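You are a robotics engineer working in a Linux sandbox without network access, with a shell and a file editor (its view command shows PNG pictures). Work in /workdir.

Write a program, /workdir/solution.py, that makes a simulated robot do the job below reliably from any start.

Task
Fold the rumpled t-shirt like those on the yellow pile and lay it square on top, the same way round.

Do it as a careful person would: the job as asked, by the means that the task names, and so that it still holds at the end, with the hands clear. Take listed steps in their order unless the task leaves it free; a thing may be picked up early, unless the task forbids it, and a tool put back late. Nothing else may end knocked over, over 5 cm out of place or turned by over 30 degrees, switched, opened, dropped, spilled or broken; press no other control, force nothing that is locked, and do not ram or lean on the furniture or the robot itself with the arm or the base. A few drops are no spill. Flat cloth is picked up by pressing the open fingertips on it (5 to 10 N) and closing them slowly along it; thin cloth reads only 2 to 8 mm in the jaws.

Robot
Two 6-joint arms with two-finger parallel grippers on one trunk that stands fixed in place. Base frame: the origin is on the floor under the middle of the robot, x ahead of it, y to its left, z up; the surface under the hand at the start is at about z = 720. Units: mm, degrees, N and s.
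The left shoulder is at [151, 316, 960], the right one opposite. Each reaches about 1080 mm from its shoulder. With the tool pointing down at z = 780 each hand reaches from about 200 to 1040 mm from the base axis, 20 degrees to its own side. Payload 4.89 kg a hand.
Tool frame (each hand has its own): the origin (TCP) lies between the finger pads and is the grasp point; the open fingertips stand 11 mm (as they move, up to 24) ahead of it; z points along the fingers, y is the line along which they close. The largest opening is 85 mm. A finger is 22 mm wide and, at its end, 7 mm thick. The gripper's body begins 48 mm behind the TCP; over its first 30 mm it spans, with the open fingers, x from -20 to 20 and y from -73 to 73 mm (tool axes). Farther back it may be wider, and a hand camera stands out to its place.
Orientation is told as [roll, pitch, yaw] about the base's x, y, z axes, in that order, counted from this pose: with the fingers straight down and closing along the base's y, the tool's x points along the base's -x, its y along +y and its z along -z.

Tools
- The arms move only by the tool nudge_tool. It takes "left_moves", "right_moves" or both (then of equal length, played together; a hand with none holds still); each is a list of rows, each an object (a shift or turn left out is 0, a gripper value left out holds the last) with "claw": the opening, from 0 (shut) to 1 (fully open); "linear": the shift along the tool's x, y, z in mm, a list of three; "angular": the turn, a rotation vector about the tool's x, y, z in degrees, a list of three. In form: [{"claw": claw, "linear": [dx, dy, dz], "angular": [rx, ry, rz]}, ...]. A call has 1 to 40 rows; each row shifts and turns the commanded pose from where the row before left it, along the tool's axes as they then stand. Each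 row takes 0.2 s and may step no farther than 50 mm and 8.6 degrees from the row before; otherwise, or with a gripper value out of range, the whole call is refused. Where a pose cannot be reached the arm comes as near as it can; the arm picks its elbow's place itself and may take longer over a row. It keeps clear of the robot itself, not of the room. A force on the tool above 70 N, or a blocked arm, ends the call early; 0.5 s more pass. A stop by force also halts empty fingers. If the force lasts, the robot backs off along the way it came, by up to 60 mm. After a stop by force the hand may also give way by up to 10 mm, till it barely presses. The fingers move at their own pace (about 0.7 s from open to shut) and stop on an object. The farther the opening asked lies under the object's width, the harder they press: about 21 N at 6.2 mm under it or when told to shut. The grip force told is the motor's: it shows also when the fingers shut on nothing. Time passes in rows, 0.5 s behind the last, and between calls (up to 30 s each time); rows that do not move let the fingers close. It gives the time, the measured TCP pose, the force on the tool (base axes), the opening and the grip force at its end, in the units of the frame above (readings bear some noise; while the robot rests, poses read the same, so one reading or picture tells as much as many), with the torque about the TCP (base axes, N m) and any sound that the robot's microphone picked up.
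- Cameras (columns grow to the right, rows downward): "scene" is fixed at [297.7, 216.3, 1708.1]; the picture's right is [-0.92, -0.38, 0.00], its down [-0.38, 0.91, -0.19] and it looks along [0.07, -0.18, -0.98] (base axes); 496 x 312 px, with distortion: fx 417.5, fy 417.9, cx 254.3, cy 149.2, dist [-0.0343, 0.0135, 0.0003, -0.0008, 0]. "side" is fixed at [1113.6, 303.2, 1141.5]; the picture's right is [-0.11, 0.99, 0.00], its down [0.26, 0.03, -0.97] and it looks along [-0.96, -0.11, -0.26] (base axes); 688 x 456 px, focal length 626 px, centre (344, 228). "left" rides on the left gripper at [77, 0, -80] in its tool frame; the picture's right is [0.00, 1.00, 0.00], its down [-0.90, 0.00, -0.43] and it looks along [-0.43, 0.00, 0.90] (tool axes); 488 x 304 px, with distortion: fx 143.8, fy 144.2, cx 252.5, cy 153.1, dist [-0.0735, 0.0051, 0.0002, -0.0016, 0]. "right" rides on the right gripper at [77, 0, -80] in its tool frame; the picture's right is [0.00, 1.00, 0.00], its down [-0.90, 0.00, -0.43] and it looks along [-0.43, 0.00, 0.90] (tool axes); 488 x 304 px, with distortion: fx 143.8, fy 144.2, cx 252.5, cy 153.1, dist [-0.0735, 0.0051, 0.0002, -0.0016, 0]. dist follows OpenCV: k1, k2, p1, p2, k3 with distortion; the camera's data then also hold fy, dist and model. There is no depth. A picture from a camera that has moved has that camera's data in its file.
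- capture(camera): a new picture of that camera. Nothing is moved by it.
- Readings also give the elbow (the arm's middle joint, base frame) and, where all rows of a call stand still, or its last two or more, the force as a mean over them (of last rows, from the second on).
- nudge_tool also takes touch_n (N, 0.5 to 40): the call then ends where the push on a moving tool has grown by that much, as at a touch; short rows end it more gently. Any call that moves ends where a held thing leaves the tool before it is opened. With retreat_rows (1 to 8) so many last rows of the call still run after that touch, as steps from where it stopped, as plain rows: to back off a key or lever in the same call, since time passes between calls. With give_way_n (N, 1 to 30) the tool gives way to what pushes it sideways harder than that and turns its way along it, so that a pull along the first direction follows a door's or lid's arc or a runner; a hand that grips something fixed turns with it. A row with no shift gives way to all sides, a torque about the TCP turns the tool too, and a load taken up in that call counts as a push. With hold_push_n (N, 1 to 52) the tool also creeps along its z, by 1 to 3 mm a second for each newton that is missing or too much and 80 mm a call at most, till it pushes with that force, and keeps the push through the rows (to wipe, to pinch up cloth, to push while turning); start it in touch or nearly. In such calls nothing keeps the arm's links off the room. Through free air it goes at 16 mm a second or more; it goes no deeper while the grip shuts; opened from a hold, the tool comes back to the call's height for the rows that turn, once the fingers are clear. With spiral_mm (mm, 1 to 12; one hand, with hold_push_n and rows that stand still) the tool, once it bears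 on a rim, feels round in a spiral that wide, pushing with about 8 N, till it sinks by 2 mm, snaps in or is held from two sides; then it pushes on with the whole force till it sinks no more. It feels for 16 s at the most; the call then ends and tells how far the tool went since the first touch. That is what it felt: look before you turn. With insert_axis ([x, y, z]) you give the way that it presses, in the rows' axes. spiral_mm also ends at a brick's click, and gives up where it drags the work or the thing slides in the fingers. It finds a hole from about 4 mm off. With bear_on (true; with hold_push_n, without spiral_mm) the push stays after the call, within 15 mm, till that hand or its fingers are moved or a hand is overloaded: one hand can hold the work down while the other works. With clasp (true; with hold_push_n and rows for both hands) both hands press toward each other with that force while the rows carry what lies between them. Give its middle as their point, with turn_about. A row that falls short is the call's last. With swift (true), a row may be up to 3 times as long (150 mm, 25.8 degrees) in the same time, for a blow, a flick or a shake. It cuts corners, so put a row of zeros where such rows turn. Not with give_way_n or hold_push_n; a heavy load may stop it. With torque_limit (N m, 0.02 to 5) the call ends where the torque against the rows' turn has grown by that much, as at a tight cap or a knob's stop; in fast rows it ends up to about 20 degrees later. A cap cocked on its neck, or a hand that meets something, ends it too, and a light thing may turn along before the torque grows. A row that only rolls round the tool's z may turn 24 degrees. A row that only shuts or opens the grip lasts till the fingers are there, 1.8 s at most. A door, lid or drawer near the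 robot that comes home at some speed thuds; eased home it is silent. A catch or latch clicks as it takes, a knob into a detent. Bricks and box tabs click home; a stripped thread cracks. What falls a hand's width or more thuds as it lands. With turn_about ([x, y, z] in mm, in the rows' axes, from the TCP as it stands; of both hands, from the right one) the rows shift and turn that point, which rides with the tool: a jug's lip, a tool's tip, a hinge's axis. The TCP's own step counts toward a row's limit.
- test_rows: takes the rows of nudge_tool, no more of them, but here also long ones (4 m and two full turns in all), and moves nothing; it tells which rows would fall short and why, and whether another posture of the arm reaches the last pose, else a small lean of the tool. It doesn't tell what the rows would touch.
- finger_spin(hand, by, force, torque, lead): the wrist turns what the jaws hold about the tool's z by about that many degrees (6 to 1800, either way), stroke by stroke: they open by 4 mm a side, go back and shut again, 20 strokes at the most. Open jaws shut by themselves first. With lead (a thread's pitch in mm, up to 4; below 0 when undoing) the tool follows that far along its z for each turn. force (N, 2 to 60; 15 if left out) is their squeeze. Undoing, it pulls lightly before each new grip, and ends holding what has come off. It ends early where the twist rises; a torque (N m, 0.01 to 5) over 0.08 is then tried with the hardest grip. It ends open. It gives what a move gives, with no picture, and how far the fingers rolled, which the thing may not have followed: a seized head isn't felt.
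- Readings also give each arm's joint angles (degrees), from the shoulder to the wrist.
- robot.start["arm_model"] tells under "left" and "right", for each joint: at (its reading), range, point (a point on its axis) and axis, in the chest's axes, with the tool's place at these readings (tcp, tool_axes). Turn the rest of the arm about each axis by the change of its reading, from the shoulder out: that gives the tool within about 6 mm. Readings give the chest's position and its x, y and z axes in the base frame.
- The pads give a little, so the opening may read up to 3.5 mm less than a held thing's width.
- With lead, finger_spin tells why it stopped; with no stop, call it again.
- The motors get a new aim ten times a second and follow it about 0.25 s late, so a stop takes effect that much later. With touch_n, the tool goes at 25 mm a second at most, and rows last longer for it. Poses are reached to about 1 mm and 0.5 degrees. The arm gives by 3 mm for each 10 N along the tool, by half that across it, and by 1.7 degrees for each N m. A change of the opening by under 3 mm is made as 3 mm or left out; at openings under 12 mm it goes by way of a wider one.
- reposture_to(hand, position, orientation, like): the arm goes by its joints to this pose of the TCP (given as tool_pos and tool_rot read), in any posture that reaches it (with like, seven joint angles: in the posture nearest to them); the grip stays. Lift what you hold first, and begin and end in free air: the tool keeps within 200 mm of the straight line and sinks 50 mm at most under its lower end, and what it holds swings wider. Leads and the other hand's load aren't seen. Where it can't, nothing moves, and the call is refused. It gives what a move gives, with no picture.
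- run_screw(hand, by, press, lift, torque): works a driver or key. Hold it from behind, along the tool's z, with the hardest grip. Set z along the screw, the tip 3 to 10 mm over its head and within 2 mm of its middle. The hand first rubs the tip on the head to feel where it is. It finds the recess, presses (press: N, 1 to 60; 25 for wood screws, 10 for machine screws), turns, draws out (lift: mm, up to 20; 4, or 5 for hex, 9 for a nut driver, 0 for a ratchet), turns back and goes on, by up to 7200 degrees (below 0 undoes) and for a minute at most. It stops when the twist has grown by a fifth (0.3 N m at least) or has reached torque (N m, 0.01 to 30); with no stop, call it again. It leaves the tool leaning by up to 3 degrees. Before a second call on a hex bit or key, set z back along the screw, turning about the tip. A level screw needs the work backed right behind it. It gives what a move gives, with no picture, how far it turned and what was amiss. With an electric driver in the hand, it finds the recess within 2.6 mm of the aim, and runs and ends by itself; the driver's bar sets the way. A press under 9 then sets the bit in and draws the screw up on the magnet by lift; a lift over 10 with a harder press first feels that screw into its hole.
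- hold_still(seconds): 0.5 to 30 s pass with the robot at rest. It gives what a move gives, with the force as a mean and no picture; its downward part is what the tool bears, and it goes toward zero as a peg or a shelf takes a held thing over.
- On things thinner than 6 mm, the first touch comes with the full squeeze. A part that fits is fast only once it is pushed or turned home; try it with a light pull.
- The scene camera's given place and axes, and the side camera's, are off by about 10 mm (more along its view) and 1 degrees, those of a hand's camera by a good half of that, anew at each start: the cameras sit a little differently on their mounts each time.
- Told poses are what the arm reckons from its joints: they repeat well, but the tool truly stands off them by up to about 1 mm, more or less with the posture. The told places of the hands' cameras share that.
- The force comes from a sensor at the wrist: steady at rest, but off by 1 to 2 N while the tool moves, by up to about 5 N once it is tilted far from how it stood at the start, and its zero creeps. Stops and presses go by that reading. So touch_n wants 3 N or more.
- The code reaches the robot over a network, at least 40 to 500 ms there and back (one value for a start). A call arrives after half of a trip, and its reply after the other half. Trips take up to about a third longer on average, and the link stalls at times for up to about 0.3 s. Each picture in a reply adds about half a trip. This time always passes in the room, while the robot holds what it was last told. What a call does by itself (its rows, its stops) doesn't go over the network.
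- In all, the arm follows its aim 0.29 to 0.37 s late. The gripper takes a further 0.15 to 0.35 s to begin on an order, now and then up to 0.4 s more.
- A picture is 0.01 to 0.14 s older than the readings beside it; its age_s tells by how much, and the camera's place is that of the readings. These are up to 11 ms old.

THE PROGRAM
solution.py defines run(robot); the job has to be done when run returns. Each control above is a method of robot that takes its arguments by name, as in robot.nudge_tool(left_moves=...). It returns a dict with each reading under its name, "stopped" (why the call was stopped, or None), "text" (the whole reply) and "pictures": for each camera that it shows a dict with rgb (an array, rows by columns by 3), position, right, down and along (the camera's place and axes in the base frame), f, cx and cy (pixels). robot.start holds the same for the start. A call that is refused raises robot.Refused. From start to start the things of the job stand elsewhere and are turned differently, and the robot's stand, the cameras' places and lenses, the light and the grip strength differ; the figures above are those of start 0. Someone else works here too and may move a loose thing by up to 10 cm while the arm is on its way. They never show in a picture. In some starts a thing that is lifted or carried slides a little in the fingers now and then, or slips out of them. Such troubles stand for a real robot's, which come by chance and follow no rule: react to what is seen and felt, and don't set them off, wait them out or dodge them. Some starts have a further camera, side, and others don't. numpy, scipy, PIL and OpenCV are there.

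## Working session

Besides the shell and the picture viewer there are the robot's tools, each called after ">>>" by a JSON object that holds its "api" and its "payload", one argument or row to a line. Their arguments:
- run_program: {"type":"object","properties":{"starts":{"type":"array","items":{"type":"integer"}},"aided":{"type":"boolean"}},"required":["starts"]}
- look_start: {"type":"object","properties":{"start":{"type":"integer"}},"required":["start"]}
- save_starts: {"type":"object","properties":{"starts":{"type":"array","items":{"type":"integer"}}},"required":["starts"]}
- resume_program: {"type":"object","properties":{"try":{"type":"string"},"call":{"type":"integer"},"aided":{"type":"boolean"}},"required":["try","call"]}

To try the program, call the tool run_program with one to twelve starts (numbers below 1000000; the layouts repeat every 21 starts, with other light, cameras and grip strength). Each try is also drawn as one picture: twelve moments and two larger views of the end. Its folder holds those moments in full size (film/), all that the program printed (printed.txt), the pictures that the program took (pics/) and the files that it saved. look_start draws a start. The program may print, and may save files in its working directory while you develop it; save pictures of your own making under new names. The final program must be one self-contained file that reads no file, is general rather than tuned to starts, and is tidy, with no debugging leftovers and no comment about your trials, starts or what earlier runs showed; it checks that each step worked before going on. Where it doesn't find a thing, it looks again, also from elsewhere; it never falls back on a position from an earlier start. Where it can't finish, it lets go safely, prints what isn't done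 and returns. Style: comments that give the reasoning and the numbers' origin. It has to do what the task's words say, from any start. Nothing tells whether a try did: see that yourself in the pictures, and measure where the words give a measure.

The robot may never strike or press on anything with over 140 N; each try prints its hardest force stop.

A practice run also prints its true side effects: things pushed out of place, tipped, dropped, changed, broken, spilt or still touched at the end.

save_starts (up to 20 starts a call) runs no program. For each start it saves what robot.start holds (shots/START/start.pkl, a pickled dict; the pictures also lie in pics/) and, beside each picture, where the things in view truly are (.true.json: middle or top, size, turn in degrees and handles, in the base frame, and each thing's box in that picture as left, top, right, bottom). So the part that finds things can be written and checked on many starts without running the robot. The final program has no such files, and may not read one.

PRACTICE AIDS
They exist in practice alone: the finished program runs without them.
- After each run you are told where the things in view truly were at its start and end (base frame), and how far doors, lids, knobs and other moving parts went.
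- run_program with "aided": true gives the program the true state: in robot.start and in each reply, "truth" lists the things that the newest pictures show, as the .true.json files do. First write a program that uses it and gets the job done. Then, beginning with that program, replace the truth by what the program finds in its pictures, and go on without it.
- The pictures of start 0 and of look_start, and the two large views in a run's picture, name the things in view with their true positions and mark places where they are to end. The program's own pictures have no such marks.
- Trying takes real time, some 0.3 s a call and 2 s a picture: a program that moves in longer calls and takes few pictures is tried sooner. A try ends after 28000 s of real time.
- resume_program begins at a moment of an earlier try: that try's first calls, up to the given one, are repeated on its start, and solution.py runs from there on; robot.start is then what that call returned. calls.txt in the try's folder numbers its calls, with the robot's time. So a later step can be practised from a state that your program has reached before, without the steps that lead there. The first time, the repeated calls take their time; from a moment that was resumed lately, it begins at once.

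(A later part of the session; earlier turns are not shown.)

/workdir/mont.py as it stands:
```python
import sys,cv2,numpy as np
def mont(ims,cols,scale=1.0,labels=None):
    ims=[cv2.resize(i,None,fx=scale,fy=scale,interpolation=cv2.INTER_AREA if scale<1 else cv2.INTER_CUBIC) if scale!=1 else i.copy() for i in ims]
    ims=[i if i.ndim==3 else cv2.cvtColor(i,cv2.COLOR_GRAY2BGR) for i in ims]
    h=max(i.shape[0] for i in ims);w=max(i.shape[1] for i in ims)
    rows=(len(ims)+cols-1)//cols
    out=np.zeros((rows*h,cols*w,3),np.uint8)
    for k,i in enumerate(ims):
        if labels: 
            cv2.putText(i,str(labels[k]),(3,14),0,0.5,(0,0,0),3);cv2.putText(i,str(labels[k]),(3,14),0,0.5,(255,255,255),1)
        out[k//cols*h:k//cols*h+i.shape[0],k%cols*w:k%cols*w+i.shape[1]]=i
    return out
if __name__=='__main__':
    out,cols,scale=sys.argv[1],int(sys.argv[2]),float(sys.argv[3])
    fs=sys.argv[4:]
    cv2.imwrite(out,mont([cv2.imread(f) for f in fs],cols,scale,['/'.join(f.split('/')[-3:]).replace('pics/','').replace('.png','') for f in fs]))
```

>>> {"api": "resume_program", "payload": {
  "try": "009_start63",
  "call": 88,
  "aided": true
}}

```text
start 63: the program ran to its end; ended at 269 s after 15 calls; force stops 0; side effects: none; picture: runs/014_start63/film.png
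truly, at the start (base frame, mm): tour t-shirt middle [374.0, 290.0, 757.0], its own corners (two of the hem, then the upper outer ends) [[342.0, 212.0, 722.0], [350.0, 305.0, 722.0], [476.0, 278.0, 721.0], [286.0, 255.0, 721.0]], the middle of its top edge [464.0, 356.0, 727.0], 17% lying open
truly, at the end (base frame, mm): tour t-shirt middle [356.0, -324.0, 796.0], its own corners (two of the hem, then the upper outer ends) [[444.0, -263.0, 798.0], [466.0, -338.0, 791.0], [369.0, -339.0, 798.0], [369.0, -307.0, 790.0]], the middle of its top edge [479.0, -302.0, 784.0], 26% lying open; folded tour t-shirt middle [370.0, -327.0, 772.0], turned -76.0 degrees; folded tour t-shirt middle [370.0, -322.0, 751.0], turned -75.0 degrees; folded tour t-shirt middle [377.0, -326.0, 730.0], turned -77.0 degrees
```

```bash
cd /workdir; d=$(ls -td runs/* | head -1); cut -c1-160 $d/log.txt | grep -v travel; python3 hmap.py tmp/a.png 013_start63:scan $(basename $d):scan
```

```text
resumed 009_start63:88 227.3 ['stopped', 'text', 't', 'left_tool_pos', 'left_tool_rot', 'left_contact_force', 'left_torque', 'left_opening', 'left_grasp_force',
#2 LOOK left stack_foot [[308,96,726],[332,76,738],[445,71,731],[423,87,749],[310,67,722]] 0.24 766.0
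  <box> [427,77] 179.6 232 184 out 6 widths [184,183,186,184]
  <assign> (35, {'left': ('[518,145,728]', -90, '[353,-261,906]'), 'right': ('[517,5,728]', 90, '[386,-397,906]')})
#4 take.pinch.move[3] t=234.6 w=12  l:[517,146,751][0,0,-90] o46.5 F[0,0,2] r:[517,5,752][0,0,90] o46.5 F[0,1,1]
#5 stack_foot.take.pinch[9] t=244.8 w=74  l:[517,145,753][0,0,-90] o8.5 F[-2,0,7] r:[517,6,752][0,-1,90] o8.5 F[1,0,7]
#6 experiment.stack_foot.move[9] t=247.6 w=90  l:[371,146,1024][0,0,-90] o7.5 F[0,0,0] r:[370,7,1024][0,0,90] o8.5 F[-1,1,-1]
#7 experiment.stack_foot.move[11] t=251.5 w=108  l:[487,-228,1028][0,0,-77] o7.5 F[0,0,0] r:[521,-365,1026][0,0,103] o8.5 F[0,1,0]
#8 experiment.stack_foot.move[17] t=255.7 w=133  l:[295,-276,820][-22,0,-77] o7.5 F[1,-1,4] r:[324,-412,821][15,0,104] o8.5 F[-1,0,3]
#9 stack_foot.let_go.move[8] t=260.3 w=154  l:[362,-260,925][-22,0,-77] o23.5 F[0,0,-1] r:[392,-396,928][15,0,104] o24.5 F[0,0,0]
#11 LOOK right scan [[444,-263,798],[466,-338,791],[369,-339,798],[369,-307,790],[479,-302,784]] 0.26 821.0
#13 LOOK right scan [[444,-263,798],[466,-338,791],[369,-339,798],[369,-307,790],[479,-302,784]] 0.26 821.0
#15 LOOK right scan [[444,-263,798],[466,-338,791],[369,-339,798],[369,-307,790],[479,-302,784]] 0.26 821.0
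runs/013_start63/look_013_scan_right.pkl top 40.0 pct5,50,90,98 [15. 26. 32. 44.] std 6.6
runs/014_start63/look_013_scan_right.pkl top 39.0 pct5,50,90,98 [18. 26. 28. 34.] std 4.5
```

View /workdir/tmp/a.png

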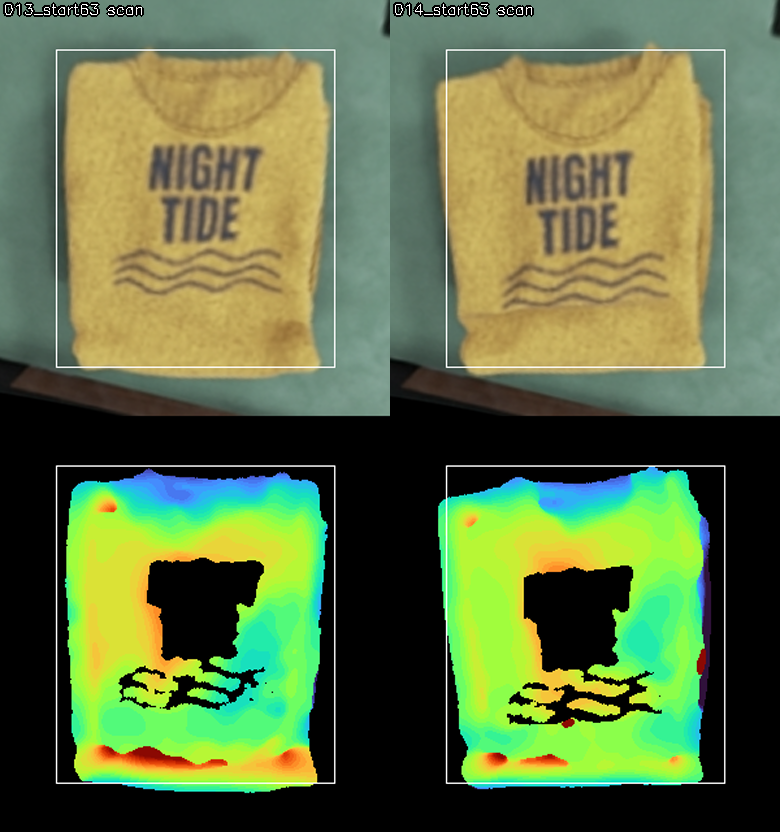

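```bash
cd /workdir; for s in 74 79 80 81 63 69 73 76; do echo $s $(head -1 runs/009_start$s/log.txt | cut -c1-50); grep -A1 -E "LOOK (left|right) (fold_in_half|stack)" runs/009_start$s/log.txt | grep box; done; sed -n '/^#5[0-9] /,/^#10[0-9] /p' runs/009_start83/log.txt | cut -c1-230; python3 v.py tmp/a.png 4 0.8 o runs/009_start83/look_*flatten*
```

```text
74 layout 11 {'shoulders': 20, 'hem': 20, 'land': 0,
  <box> [542,47] 169.8 482 192 out 9 widths [185,196,191,179]
  <box> [426,72] 170.2 229 200 out 12 widths [201,199,203,194]
79 layout 16 {'shoulders': 14, 'hem': 28, 'land': 0,
  <box> [553,-9] -179.7 476 183 out 6 widths [160,181,188,186]
  <box> [426,-9] -179.5 226 187 out 8 widths [188,186,186,184]
80 layout 17 {'shoulders': 20, 'hem': 20, 'land': 0,
  <box> [551,50] 185.2 477 187 out 8 widths [182,189,187,186]
  <box> [416,38] 183.8 237 187 out 5 widths [189,190,185,185]
81 layout 18 {'shoulders': 14, 'hem': 28, 'land': 0,
  <box> [566,77] 185.1 478 201 out 10 widths [184,201,201,191]
  <box> [435,67] 185.6 229 206 out 10 widths [207,207,207,199]
63 layout 0 {'shoulders': 14, 'hem': 28, 'land': 0, '
  <box> [551,77] 180.2 472 183 out 7 widths [168,184,186,186]
  <box> [427,78] 179.7 233 184 out 6 widths [184,182,184,184]
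69 layout 6 {'shoulders': 14, 'hem': 28, 'land': 0, '
  <box> [539,27] 162.3 483 199 out 7 widths [176,195,202,204]
  <box> [427,67] 160.8 232 202 out 6 widths [205,202,202,200]
73 layout 10 {'shoulders': 20, 'hem': 20, 'land': 0,
  <box> [548,119] 178.9 474 186 out 12 widths [174,184,188,180]
  <box> [553,121] 179.1 472 186 out 8 widths [182,188,186,182]
  <box> [427,127] 181.2 239 191 out 3 widths [192,194,192,184]
76 layout 13 {'shoulders': 14, 'hem': 28, 'land': 0,
  <box> [514,61] 173.3 473 192 out 9 widths [165,193,194,188]
  <box> [391,77] 176.7 231 193 out 16 widths [205,198,192,188]
#50 stretch_out.lay.move[13] t=145.8 w=1160  l:[661,320,748][0,0,-90] o3.0 F[-1,-1,2] r:[797,-175,752][0,0,90] o6.8 F[0,1,1]
#51 release.let_go.move[6] t=148.6 w=1188  l:[692,332,820][0,0,-90] o23.9 F[-1,0,-1] r:[825,-165,819][0,0,90] o23.6 F[0,0,0]
#52 view_over.travel.move[16] t=152.8 w=1207  l:[641,31,1137][0,10,0] o84.7 F[0,0,0] r:[380,-438,1086][0,0,0] o84.7 F[0,-1,0]
#53 LOOK left flatten [[813,-132,735],[555,-48,728],[557,242,731],[516,103,732],[674,333,733]] 0.51 750.0
#54 view_over.travel.move[4] t=155.4 w=1210  l:[738,129,1137][-1,8,0] o84.7 F[0,0,0] r:[380,-440,1084][0,0,0] o84.7 F[0,0,0]
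#55 LOOK left flatten [[813,-132,735],[555,-48,728],[557,242,731],[516,103,732],[674,333,733]] 0.51 750.0
  <hem> None
  <sleeves> [[565,-32],[707,368]]
  <place> ('[540,-155]', -90)
  <assign> (-5, {'right': ('[565,-32,724]', 70, '[278,-155,724]'), 'left': ('[707,368,724]', 70, '[802,-155,724]')})
  <place> ('[715,80]', 0)
  <assign> (174, {'right': ('[565,-32,724]', 70, '[715,-182,724]'), 'left': ('[707,368,724]', 70, '[715,342,724]')})
  <assign> (174, {'right': ('[565,-32,724]', 70, '[715,-182,724]'), 'left': ('[707,368,724]', 70, '[715,342,724]')})
#56 pinch.travel.move[12] t=160.3 w=1216  l:[707,366,848][0,0,70] o42.6 F[0,0,0] r:[564,-31,848][0,0,70] o42.2 F[0,0,0]
#57 take.pinch.move[3] t=161.9 w=1220  l:[707,367,748][0,0,70] o42.6 F[1,0,0] r:[565,-32,749][0,0,70] o42.2 F[0,0,0]
#58 relay.take.pinch[8] t=170.2 w=1298  l:[708,367,746][-1,0,70] o4.2 F[0,-1,8] r:[566,-31,748][0,0,70] o5.3 F[2,-1,7]
#59 lay_by_sleeves.relay.move[15] t=174.4 w=1360  l:[305,289,1127][0,0,90] o4.2 F[0,-1,-1] r:[305,-130,1126][0,0,90] o2.3 F[0,0,-1]
#60 relay.tauten.move[2] t=176.9 w=1406 stopped in row 2 (left hand): the force on the tool changed  l:[305,319,1128][0,0,90] o4.2 F[0,-4,0] r:[306,-160,1128][0,0,90] o2.3 F[0,3,0]
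#61 relay.tauten.move[1] t=178.2 w=1418  l:[306,314,1128][0,0,90] o4.2 F[0,-2,0] r:[305,-154,1128][0,0,90] o2.3 F[0,1,0]
  <tauten> 479
#62 relay.lay.move[13] t=181.8 w=1455  l:[715,311,751][0,0,90] o4.2 F[-1,-1,0] r:[717,-152,752][0,0,90] o2.3 F[0,1,1]
#63 release.let_go.move[6] t=184.4 w=1476  l:[745,314,820][0,0,90] o23.9 F[-1,0,0] r:[746,-154,819][0,0,90] o23.6 F[0,0,0]
#64 view_over.travel.move[15] t=189.4 w=1481  l:[603,80,1139][0,10,0] o84.7 F[0,0,0] r:[381,-442,1084][0,0,0] o85.1 F[0,0,0]
#65 LOOK left flatten [[463,-119,724],[743,-161,734],[596,176,725],[655,-2,741],[717,269,753]] 0.39 759.0
#66 view_over.travel.move[2] t=192.6 w=1485  l:[682,78,1138][0,10,0] o84.7 F[-1,0,0] r:[380,-439,1084][0,0,0] o85.1 F[0,0,0]
#67 LOOK left flatten [[463,-119,724],[743,-161,734],[596,176,725],[655,-2,741],[717,269,753]] 0.39 759.0
  <hem> None
  <sleeves> [[735,-145],[728,297]]
  <place> ('[365,50]', 180)
  <assign> (76, {'left': ('[728,297,724]', -89, '[365,312,724]'), 'right': ('[735,-145,724]', 91, '[365,-212,724]')})
  <assign> (76, {'left': ('[728,297,724]', -89, '[365,312,724]'), 'right': ('[735,-145,724]', 91, '[365,-212,724]')})
#68 pinch.travel.move[12] t=197.9 w=1491  l:[728,296,847][0,0,-89] o41.4 F[-1,-1,-1] r:[734,-146,847][0,0,91] o42.6 F[0,0,0]
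#69 take.pinch.move[3] t=200.4 w=1504  l:[727,298,748][0,0,-89] o42.2 F[0,-1,0] r:[736,-144,748][0,0,91] o42.6 F[0,0,1]
#70 relay.take.pinch[8] t=210.2 w=1590  l:[727,297,744][0,0,-89] o5.3 F[-1,0,7] r:[737,-143,747][0,0,91] o5.7 F[-2,0,8]
#71 lay_by_sleeves.relay.move[10] t=213.2 w=1624  l:[774,268,1126][0,0,-90] o5.3 F[-1,0,-1] r:[774,-170,1125][0,0,90] o5.3 F[0,1,0]
#72 relay.tauten.move[1] t=215.3 w=1646 stopped in row 1 (left hand): the force on the tool changed  l:[775,288,1128][0,0,-90] o5.3 F[0,-2,0] r:[774,-188,1127][0,0,90] o5.3 F[0,2,0]
#73 relay.tauten.move[1] t=216.6 w=1656  l:[775,282,1127][0,0,-90] o5.3 F[-1,0,0] r:[775,-182,1127][0,0,90] o5.3 F[0,0,0]
  <tauten> 475
#74 relay.lay.move[13] t=220.2 w=1688  l:[365,278,751][0,0,-90] o5.3 F[0,-1,0] r:[365,-183,750][0,0,90] o5.3 F[0,1,0]
#75 release.let_go.move[6] t=223.0 w=1710  l:[335,281,820][0,0,-90] o23.9 F[0,0,0] r:[334,-182,820][0,0,90] o23.9 F[0,0,0]
#76 view_over.travel.move[15] t=227.1 w=1720  l:[622,51,1139][0,10,0] o85.1 F[-1,0,0] r:[381,-439,1085][0,0,0] o85.1 F[0,0,0]
#77 LOOK left flatten [[605,-162,722],[346,-192,744],[427,142,721],[368,-27,721],[354,242,757]] 0.44 760.0
#78 view_over.travel.move[2] t=229.2 w=1724  l:[545,48,1137][0,10,0] o85.1 F[0,0,0] r:[380,-439,1084][0,0,0] o85.1 F[0,0,0]
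#79 LOOK left flatten [[605,-162,722],[346,-192,744],[427,142,721],[368,-27,721],[354,242,757]] 0.44 760.0
  <hem> None
  <sleeves> [[343,-178],[352,270]]
  <place> ('[715,80]', 0)
  <assign> (85, {'right': ('[343,-178,724]', 89, '[715,-182,724]'), 'left': ('[352,270,724]', -91, '[715,342,724]')})
  <assign> (85, {'right': ('[343,-178,724]', 89, '[715,-182,724]'), 'left': ('[352,270,724]', -91, '[715,342,724]')})
#80 pinch.travel.move[12] t=233.5 w=1730  l:[353,271,849][0,0,-92] o42.6 F[0,0,0] r:[343,-177,848][0,0,89] o42.2 F[0,-1,0]
#81 take.pinch.move[3] t=235.1 w=1735  l:[352,270,748][0,0,-91] o42.6 F[0,0,0] r:[343,-178,747][0,0,89] o42.2 F[0,0,0]
#82 relay.take.pinch[8] t=238.7 w=1763 stopped in row 6 (left hand): the force on the tool passed i l:[352,270,744][0,0,-91] o10.3 F[2,-1,4] r:[344,-178,747][0,0,88] o11.0 F[0,0,2]
#83 release.let_go.move[3] t=241.1 w=1782  l:[351,270,814][0,0,-91] o42.6 F[0,0,0] r:[344,-178,816][0,0,89] o42.6 F[0,0,-1]
  <pinch> SETBACK stopped in row 6 (left hand): the force on the tool passed its limit at 70 N (the readings are from after the stop); the commanded pose is now the measured one
  <take> SETBACK stopped in row 6 (left hand): the force on the tool passed its limit at 70 N (the readings are from after the stop); the commanded pose is now the measured one
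  <flatten> SETBACK stopped in row 6 (left hand): the force on the tool passed its limit at 70 N (the readings are from after the stop); the commanded pose is now the measured one
#84 work.recover[1] t=242.3 w=1782  l:[351,270,814][0,0,-91] o42.6 F[0,1,0] r:[344,-178,816][0,0,89] o42.6 F[0,0,0]
#85 recover.back_off.move[2] t=243.8 w=1784  l:[352,270,864][0,0,-91] o42.6 F[0,0,-1] r:[344,-178,867][0,0,88] o42.6 F[0,0,0]
#86 view_over.travel.move[14] t=247.6 w=1786  l:[546,48,1138][0,10,0] o85.1 F[-1,0,-1] r:[381,-439,1084][0,0,0] o85.1 F[0,0,0]
#87 LOOK left flatten [[607,-169,722],[347,-190,746],[427,142,721],[364,-25,721],[351,242,757]] 0.44 761.0
  <hem> None
  <sleeves> [[346,-176],[352,264]]
  <place> ('[715,80]', 0)
  <assign> (89, {'right': ('[346,-176,724]', 89, '[715,-182,724]'), 'left': ('[352,264,724]', -91, '[715,342,724]')})
  <assign> (89, {'right': ('[346,-176,724]', 89, '[715,-182,724]'), 'left': ('[352,264,724]', -91, '[715,342,724]')})
#88 pinch.travel.move[12] t=252.0 w=1791  l:[351,264,849][0,0,-91] o50.5 F[0,-1,0] r:[343,-177,847][0,0,90] o50.2 F[0,0,0]
#89 take.pinch.move[3] t=253.6 w=1794  l:[352,266,748][0,0,-90] o50.5 F[0,0,0] r:[347,-175,748][0,0,89] o50.2 F[1,0,0]
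#90 relay.take.pinch[9] t=260.5 w=1847 stopped in row 8 (left hand): the force on the tool passed i l:[352,265,745][0,0,-90] o5.3 F[-2,0,1] r:[349,-175,747][-1,-1,89] o5.3 F[0,0,2]
#91 release.let_go.move[3] t=262.7 w=1861  l:[351,265,814][0,0,-90] o50.2 F[0,0,0] r:[348,-175,816][0,0,89] o50.5 F[0,0,0]
  <pinch> SETBACK stopped in row 8 (left hand): the force on the tool passed its limit at 70 N (the readings are from after the stop); the commanded pose is now the measured one
  <take> SETBACK stopped in row 8 (left hand): the force on the tool passed its limit at 70 N (the readings are from after the stop); the commanded pose is now the measured one
  <flatten> SETBACK stopped in row 8 (left hand): the force on the tool passed its limit at 70 N (the readings are from after the stop); the commanded pose is now the measured one
#92 work.recover[1] t=264.3 w=1862  l:[351,265,814][0,0,-90] o42.9 F[0,0,0] r:[349,-175,816][0,0,90] o42.6 F[0,0,0]
#93 recover.back_off.move[2] t=265.7 w=1863  l:[352,265,865][0,0,-91] o42.9 F[0,0,0] r:[348,-175,867][0,0,89] o42.6 F[0,0,0]
#94 view_over.travel.move[14] t=269.7 w=1866  l:[543,48,1138][0,10,0] o85.1 F[0,1,-1] r:[380,-440,1084][0,0,0] o85.1 F[0,0,0]
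#95 LOOK left flatten [[591,-176,722],[350,-192,737],[417,140,721],[354,-26,721],[344,241,756]] 0.44 760.0
  <hem> None
  <sleeves> [[346,-172],[348,264]]
  <place> ('[715,80]', 0)
  <assign> (83, {'right': ('[346,-172,724]', 90, '[715,-182,724]'), 'left': ('[348,264,724]', -90, '[715,342,724]')})
  <assign> (83, {'right': ('[346,-172,724]', 90, '[715,-182,724]'), 'left': ('[348,264,724]', -90, '[715,342,724]')})
#96 pinch.travel.move[12] t=274.2 w=1871  l:[348,264,848][0,0,-90] o58.1 F[-1,0,0] r:[346,-173,848][0,0,90] o58.5 F[1,0,0]
#97 take.pinch.move[3] t=275.8 w=1874  l:[347,264,748][0,0,-90] o58.1 F[0,0,1] r:[347,-173,748][0,0,90] o58.5 F[1,0,1]
#98 relay.take.pinch[10] t=281.5 w=1916 stopped in row 10 (left hand): the force on the tool passed  l:[347,264,744][0,0,-90] o4.2 F[-18,1,62] r:[347,-173,747][0,0,90] o7.2 F[0,0,2]
#99 release.let_go.move[3] t=284.5 w=1937  l:[347,264,814][0,0,-90] o58.5 F[-1,0,0] r:[346,-173,817][0,0,90] o58.5 F[0,0,0]
  <pinch> SETBACK stopped in row 10 (left hand): the force on the tool passed its limit at 70 N (the readings are from after the stop); the commanded pose is now the measured one
  <take> SETBACK stopped in row 10 (left hand): the force on the tool passed its limit at 70 N (the readings are from after the stop); the commanded pose is now the measured one
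  <flatten> SETBACK stopped in row 10 (left hand): the force on the tool passed its limit at 70 N (the readings are from after the stop); the commanded pose is now the measured one
#100 work.recover[1] t=286.1 w=1938  l:[347,264,814][0,0,-90] o42.6 F[0,0,0] r:[347,-173,817][0,0,90] o42.6 F[0,0,-1]
```

View /workdir/tmp/a.png

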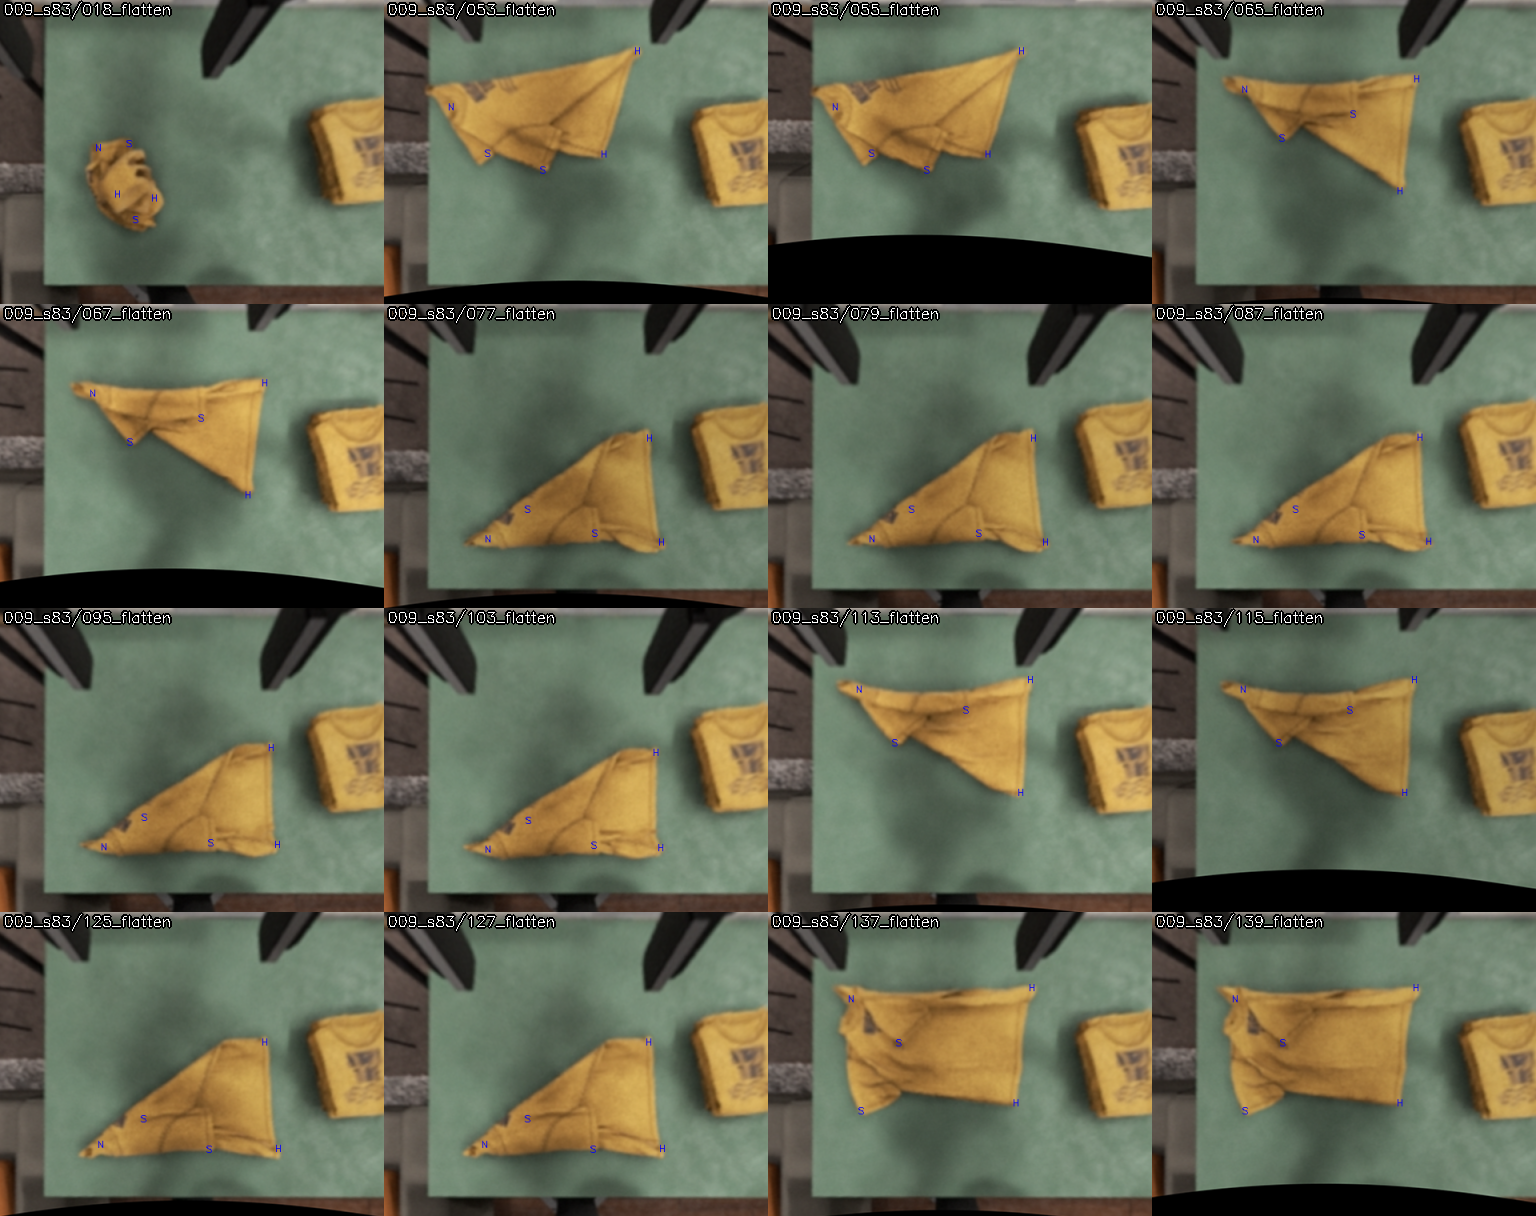

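```bash
cd /workdir; cat > lastlooks.py <<'EOF'
import sys,glob,re
for d in sys.argv[2:]:
    fs=sorted(glob.glob(f'runs/{d}/look_*_{sys.argv[1]}_*.pkl')); ns=[int(re.search(r'look_(\d+)',f)[1]) for f in fs]
    print(*[f for f,n in zip(fs,ns) if n+2 not in ns and n>19])
EOF
python3 v.py tmp/a.png 6 0.66 z $(python3 lastlooks.py flatten 009_start75 009_start78 009_start73 009_start66 009_start69)
```

```text
(no output)
```

View /workdir/tmp/a.png

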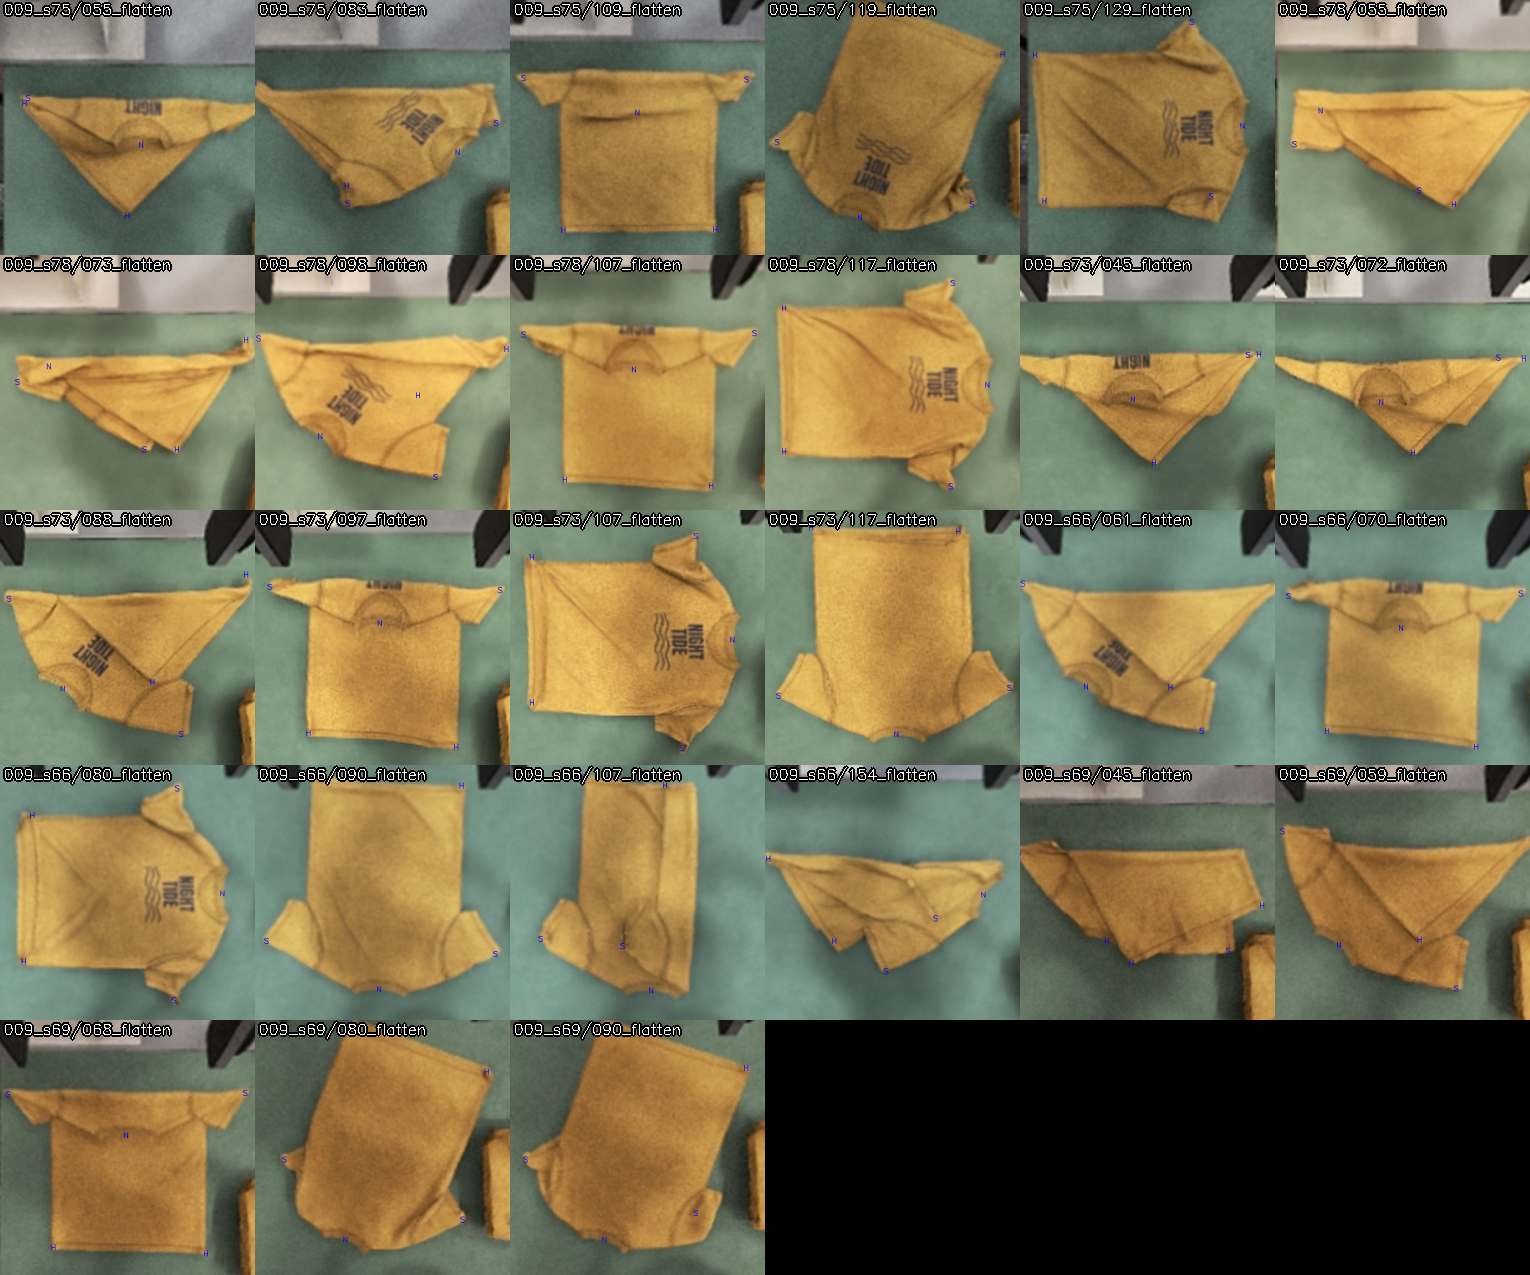

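```bash
cd /workdir; for s in 66 79 80; do echo == $s; grep -B5 -m4 "<move> SETBACK" runs/009_start$s/log.txt | cut -c1-210; done; python3 v.py tmp/a.png 6 0.66 o runs/009_start66/look_0{23,33}*trail* runs/009_start79/look_0{23,32}*trail* runs/009_start80/look_0{23,33}*trail* 2>&1 | tail -1; ls runs/009_start{66,79,80}/*trail*
```

```text
== 66
#34 pinch.travel.move[12] t=76.8 w=583  r:[516,40,848][0,0,90] o34.1 F[1,0,0]
#35 take.pinch.move[3] t=78.2 w=599  r:[516,40,748][0,0,90] o34.1 F[0,0,1]
#36 take_tip.take.pinch[7] t=86.2 w=678  r:[516,40,746][0,0,90] o5.9 F[0,0,5]
#37 flatten.stretch_out.move[13] t=89.6 w=717  l:[326,185,1129][0,0,-90] o4.7 F[0,0,0] r:[324,-145,1126][0,0,90] o5.6 F[0,1,0]
#38 stretch_out.tauten.move[3] t=93.0 w=757 stopped in row 2 (left hand): the force on the tool changed  l:[325,239,1129][0,0,-90] o4.7 F[1,0,0] r:[325,-201,1128][0,0,90] o0.0 F[1,0,0]
  <move> SETBACK the cloth has left a hand
--
  <assign> (58, {'left': ('[783,169,724]', -3, '[778,73,730]'), 'right': ('[438,273,724]', -3, '[426,3,730]')})
#100 pinch.travel.move[17] t=289.1 w=2289  l:[783,169,847][0,0,-3] o27.9 F[-1,0,0] r:[442,270,842][-1,0,-3] o27.9 F[0,-1,0]
#101 take.pinch.move[3] t=290.5 w=2292  l:[783,169,748][0,0,-3] o27.9 F[0,0,0] r:[439,274,749][0,0,-3] o27.9 F[0,0,0]
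#102 fold.take.pinch[6] t=298.1 w=2349  l:[783,168,746][0,0,-3] o4.7 F[0,0,7] r:[439,274,747][0,0,-2] o5.9 F[0,1,7]
#103 fold_side.fold.move[12] t=299.7 w=2359 stopped in row 4 (right hand): the held thing left the tool; l:[782,148,773][0,0,-3] o4.3 F[-1,0,-1] r:[435,211,827][0,0,-3] o0.0 F[1,0,-1]
  <move> SETBACK stopped in row 4 (right hand): the held thing left the tool; the commanded pose is now the measured one
== 79
#24 pinch.travel.move[12] t=48.5 w=250  r:[501,-40,849][0,0,90] o34.4 F[0,0,0]
#25 take.pinch.move[3] t=49.9 w=262  r:[502,-40,748][0,0,90] o34.4 F[0,0,1]
#26 take_tip.take.pinch[7] t=58.2 w=345  r:[501,-40,748][0,0,90] o7.6 F[-1,0,7]
#27 flatten.stretch_out.move[12] t=62.2 w=387  l:[317,173,1129][0,0,-90] o6.7 F[0,0,0] r:[316,-190,1127][0,0,90] o3.1 F[0,0,-1]
#28 stretch_out.tauten.move[3] t=64.4 w=414 stopped in row 2 (left hand): the held thing left the tool;  l:[317,209,1130][0,0,-90] o0.0 F[1,0,0] r:[316,-228,1128][0,0,90] o3.1 F[0,0,-1]
  <move> SETBACK stopped in row 2 (left hand): the held thing left the tool; the commanded pose is now the measured one
--
#33 pinch.travel.move[12] t=81.0 w=538  l:[567,36,848][0,0,-90] o34.4 F[0,0,1]
#34 take.pinch.move[3] t=83.2 w=554  l:[566,37,749][0,0,-90] o34.4 F[0,0,3]
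#35 take_tip.take.pinch[7] t=91.2 w=628  l:[567,36,749][0,0,-90] o7.3 F[1,0,7]
#36 flatten.stretch_out.move[13] t=94.5 w=661  l:[315,171,1126][0,0,-90] o6.4 F[0,0,0] r:[315,-192,1129][0,0,90] o3.1 F[1,0,-1]
#37 stretch_out.tauten.move[3] t=97.4 w=688 stopped in row 2 (left hand): the force on the tool changed  l:[315,217,1128][0,0,-90] o0.0 F[0,0,0] r:[316,-237,1129][0,0,90] o3.1 F[0,0,-1]
  <move> SETBACK the cloth has left a hand
== 80
#35 take.pinch.move[3] t=90.6 w=662  r:[555,-13,748][0,0,90] o34.4 F[0,0,0]
#36 take_tip.take.pinch[7] t=98.7 w=749  r:[556,-12,747][0,0,90] o7.2 F[0,1,7]
#37 flatten.stretch_out.move[13] t=102.5 w=798  l:[315,199,1128][0,0,-90] o6.0 F[1,0,-1] r:[316,-178,1127][0,0,90] o6.8 F[0,0,0]
#38 stretch_out.tauten.move[3] t=106.0 w=851 stopped in row 3 (right hand): the force on the tool changed l:[315,255,1129][0,0,-90] o3.6 F[0,1,0] r:[315,-236,1127][0,0,90] o6.8 F[0,0,-1]
#39 stretch_out.tauten.move[1] t=108.0 w=872  l:[315,251,1129][0,0,-90] o0.0 F[0,0,1] r:[315,-230,1127][0,0,90] o6.8 F[0,0,-1]
  <move> SETBACK the cloth has left a hand
runs/009_start66/look_023_take_trailing_end_left.pkl
runs/009_start66/look_033_take_trailing_end_right.pkl
runs/009_start66/look_042_take_trailing_end_right.pkl
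runs/009_start66/look_052_take_trailing_end_left.pkl
runs/009_start66/look_112_take_trailing_end_right.pkl
runs/009_start66/look_122_take_trailing_end_left.pkl
runs/009_start66/look_132_take_trailing_end_right.pkl
runs/009_start66/look_142_take_trailing_end_left.pkl
runs/009_start79/look_023_take_trailing_end_right.pkl
runs/009_start79/look_032_take_trailing_end_left.pkl
runs/009_start79/look_041_take_trailing_end_left.pkl
runs/009_start79/look_051_take_trailing_end_right.pkl
runs/009_start80/look_023_take_trailing_end_left.pkl
runs/009_start80/look_033_take_trailing_end_right.pkl
runs/009_start80/look_043_take_trailing_end_left.pkl
```

```bash
cd /workdir; ls shots | tr '\n' ' '; ls shots/4/pics; cat shots/4/pics/*scene.true.json | head -c 1800; echo; python3 - <<'EOF'
import cv2,numpy as np,glob,pickle,json
from mont import mont
ims=[];labs=[]
for s in (4,8):
    d=pickle.load(open(f'shots/{s}/start.pkl','rb'))
    print(s,d['chest position'],d['arm_model']['left']['point'][0],d['left_tool_pos'],d['right_tool_pos'])
    for c,p in d['pictures'].items(): ims.append(cv2.resize(p['rgb'][...,::-1],(496,312)));labs.append(f'{s} {c}')
    for c in d['pictures']:
        for t in json.load(open(glob.glob(f'shots/{s}/pics/*{c}.true.json')[0])).get('things',[]) if 0 else []: print(t)
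cv2.imwrite('tmp/a.png',mont(ims,3,1,labs))
EOF
```

```text
0 1 10 11 12 13 14 15 16 17 18 19 2 20 21 22 25 29 3 4 41 42 46 5 50 6 7 8 9 000_left.json
000_left.png
000_left.true.json
000_right.json
000_right.png
000_right.true.json
000_scene.json
000_scene.png
000_scene.true.json
000_side.json
000_side.png
000_side.true.json
{"time_s": 0.0, "things": [{"name": "tour t-shirt", "centre": [527.0, -144.0, 757.0], "corners": [[413.0, -98.0, 725.0], [572.0, -234.0, 727.0], [648.0, -192.0, 728.0], [487.0, -38.0, 730.0]], "top_z": 856.0, "own_corners": [[612.0, -136.0, 722.0], [526.0, -172.0, 722.0], [491.0, -48.0, 721.0], [599.0, -206.0, 721.0]], "lies_open": 0.17, "neck": [428.0, -95.0, 727.0], "box": [183, 83, 260, 181]}]}
4 [-0.1, -0.1, 959.9] [60.0, 420.0, 0.0] [560.7, 10.9, 1076.0] [410.3, -456.5, 1013.6]
8 [-0.1, 0.1, 960.1] [60.0, 420.0, 0.0] [559.6, 28.7, 1058.9] [588.8, -466.9, 1037.3]
```

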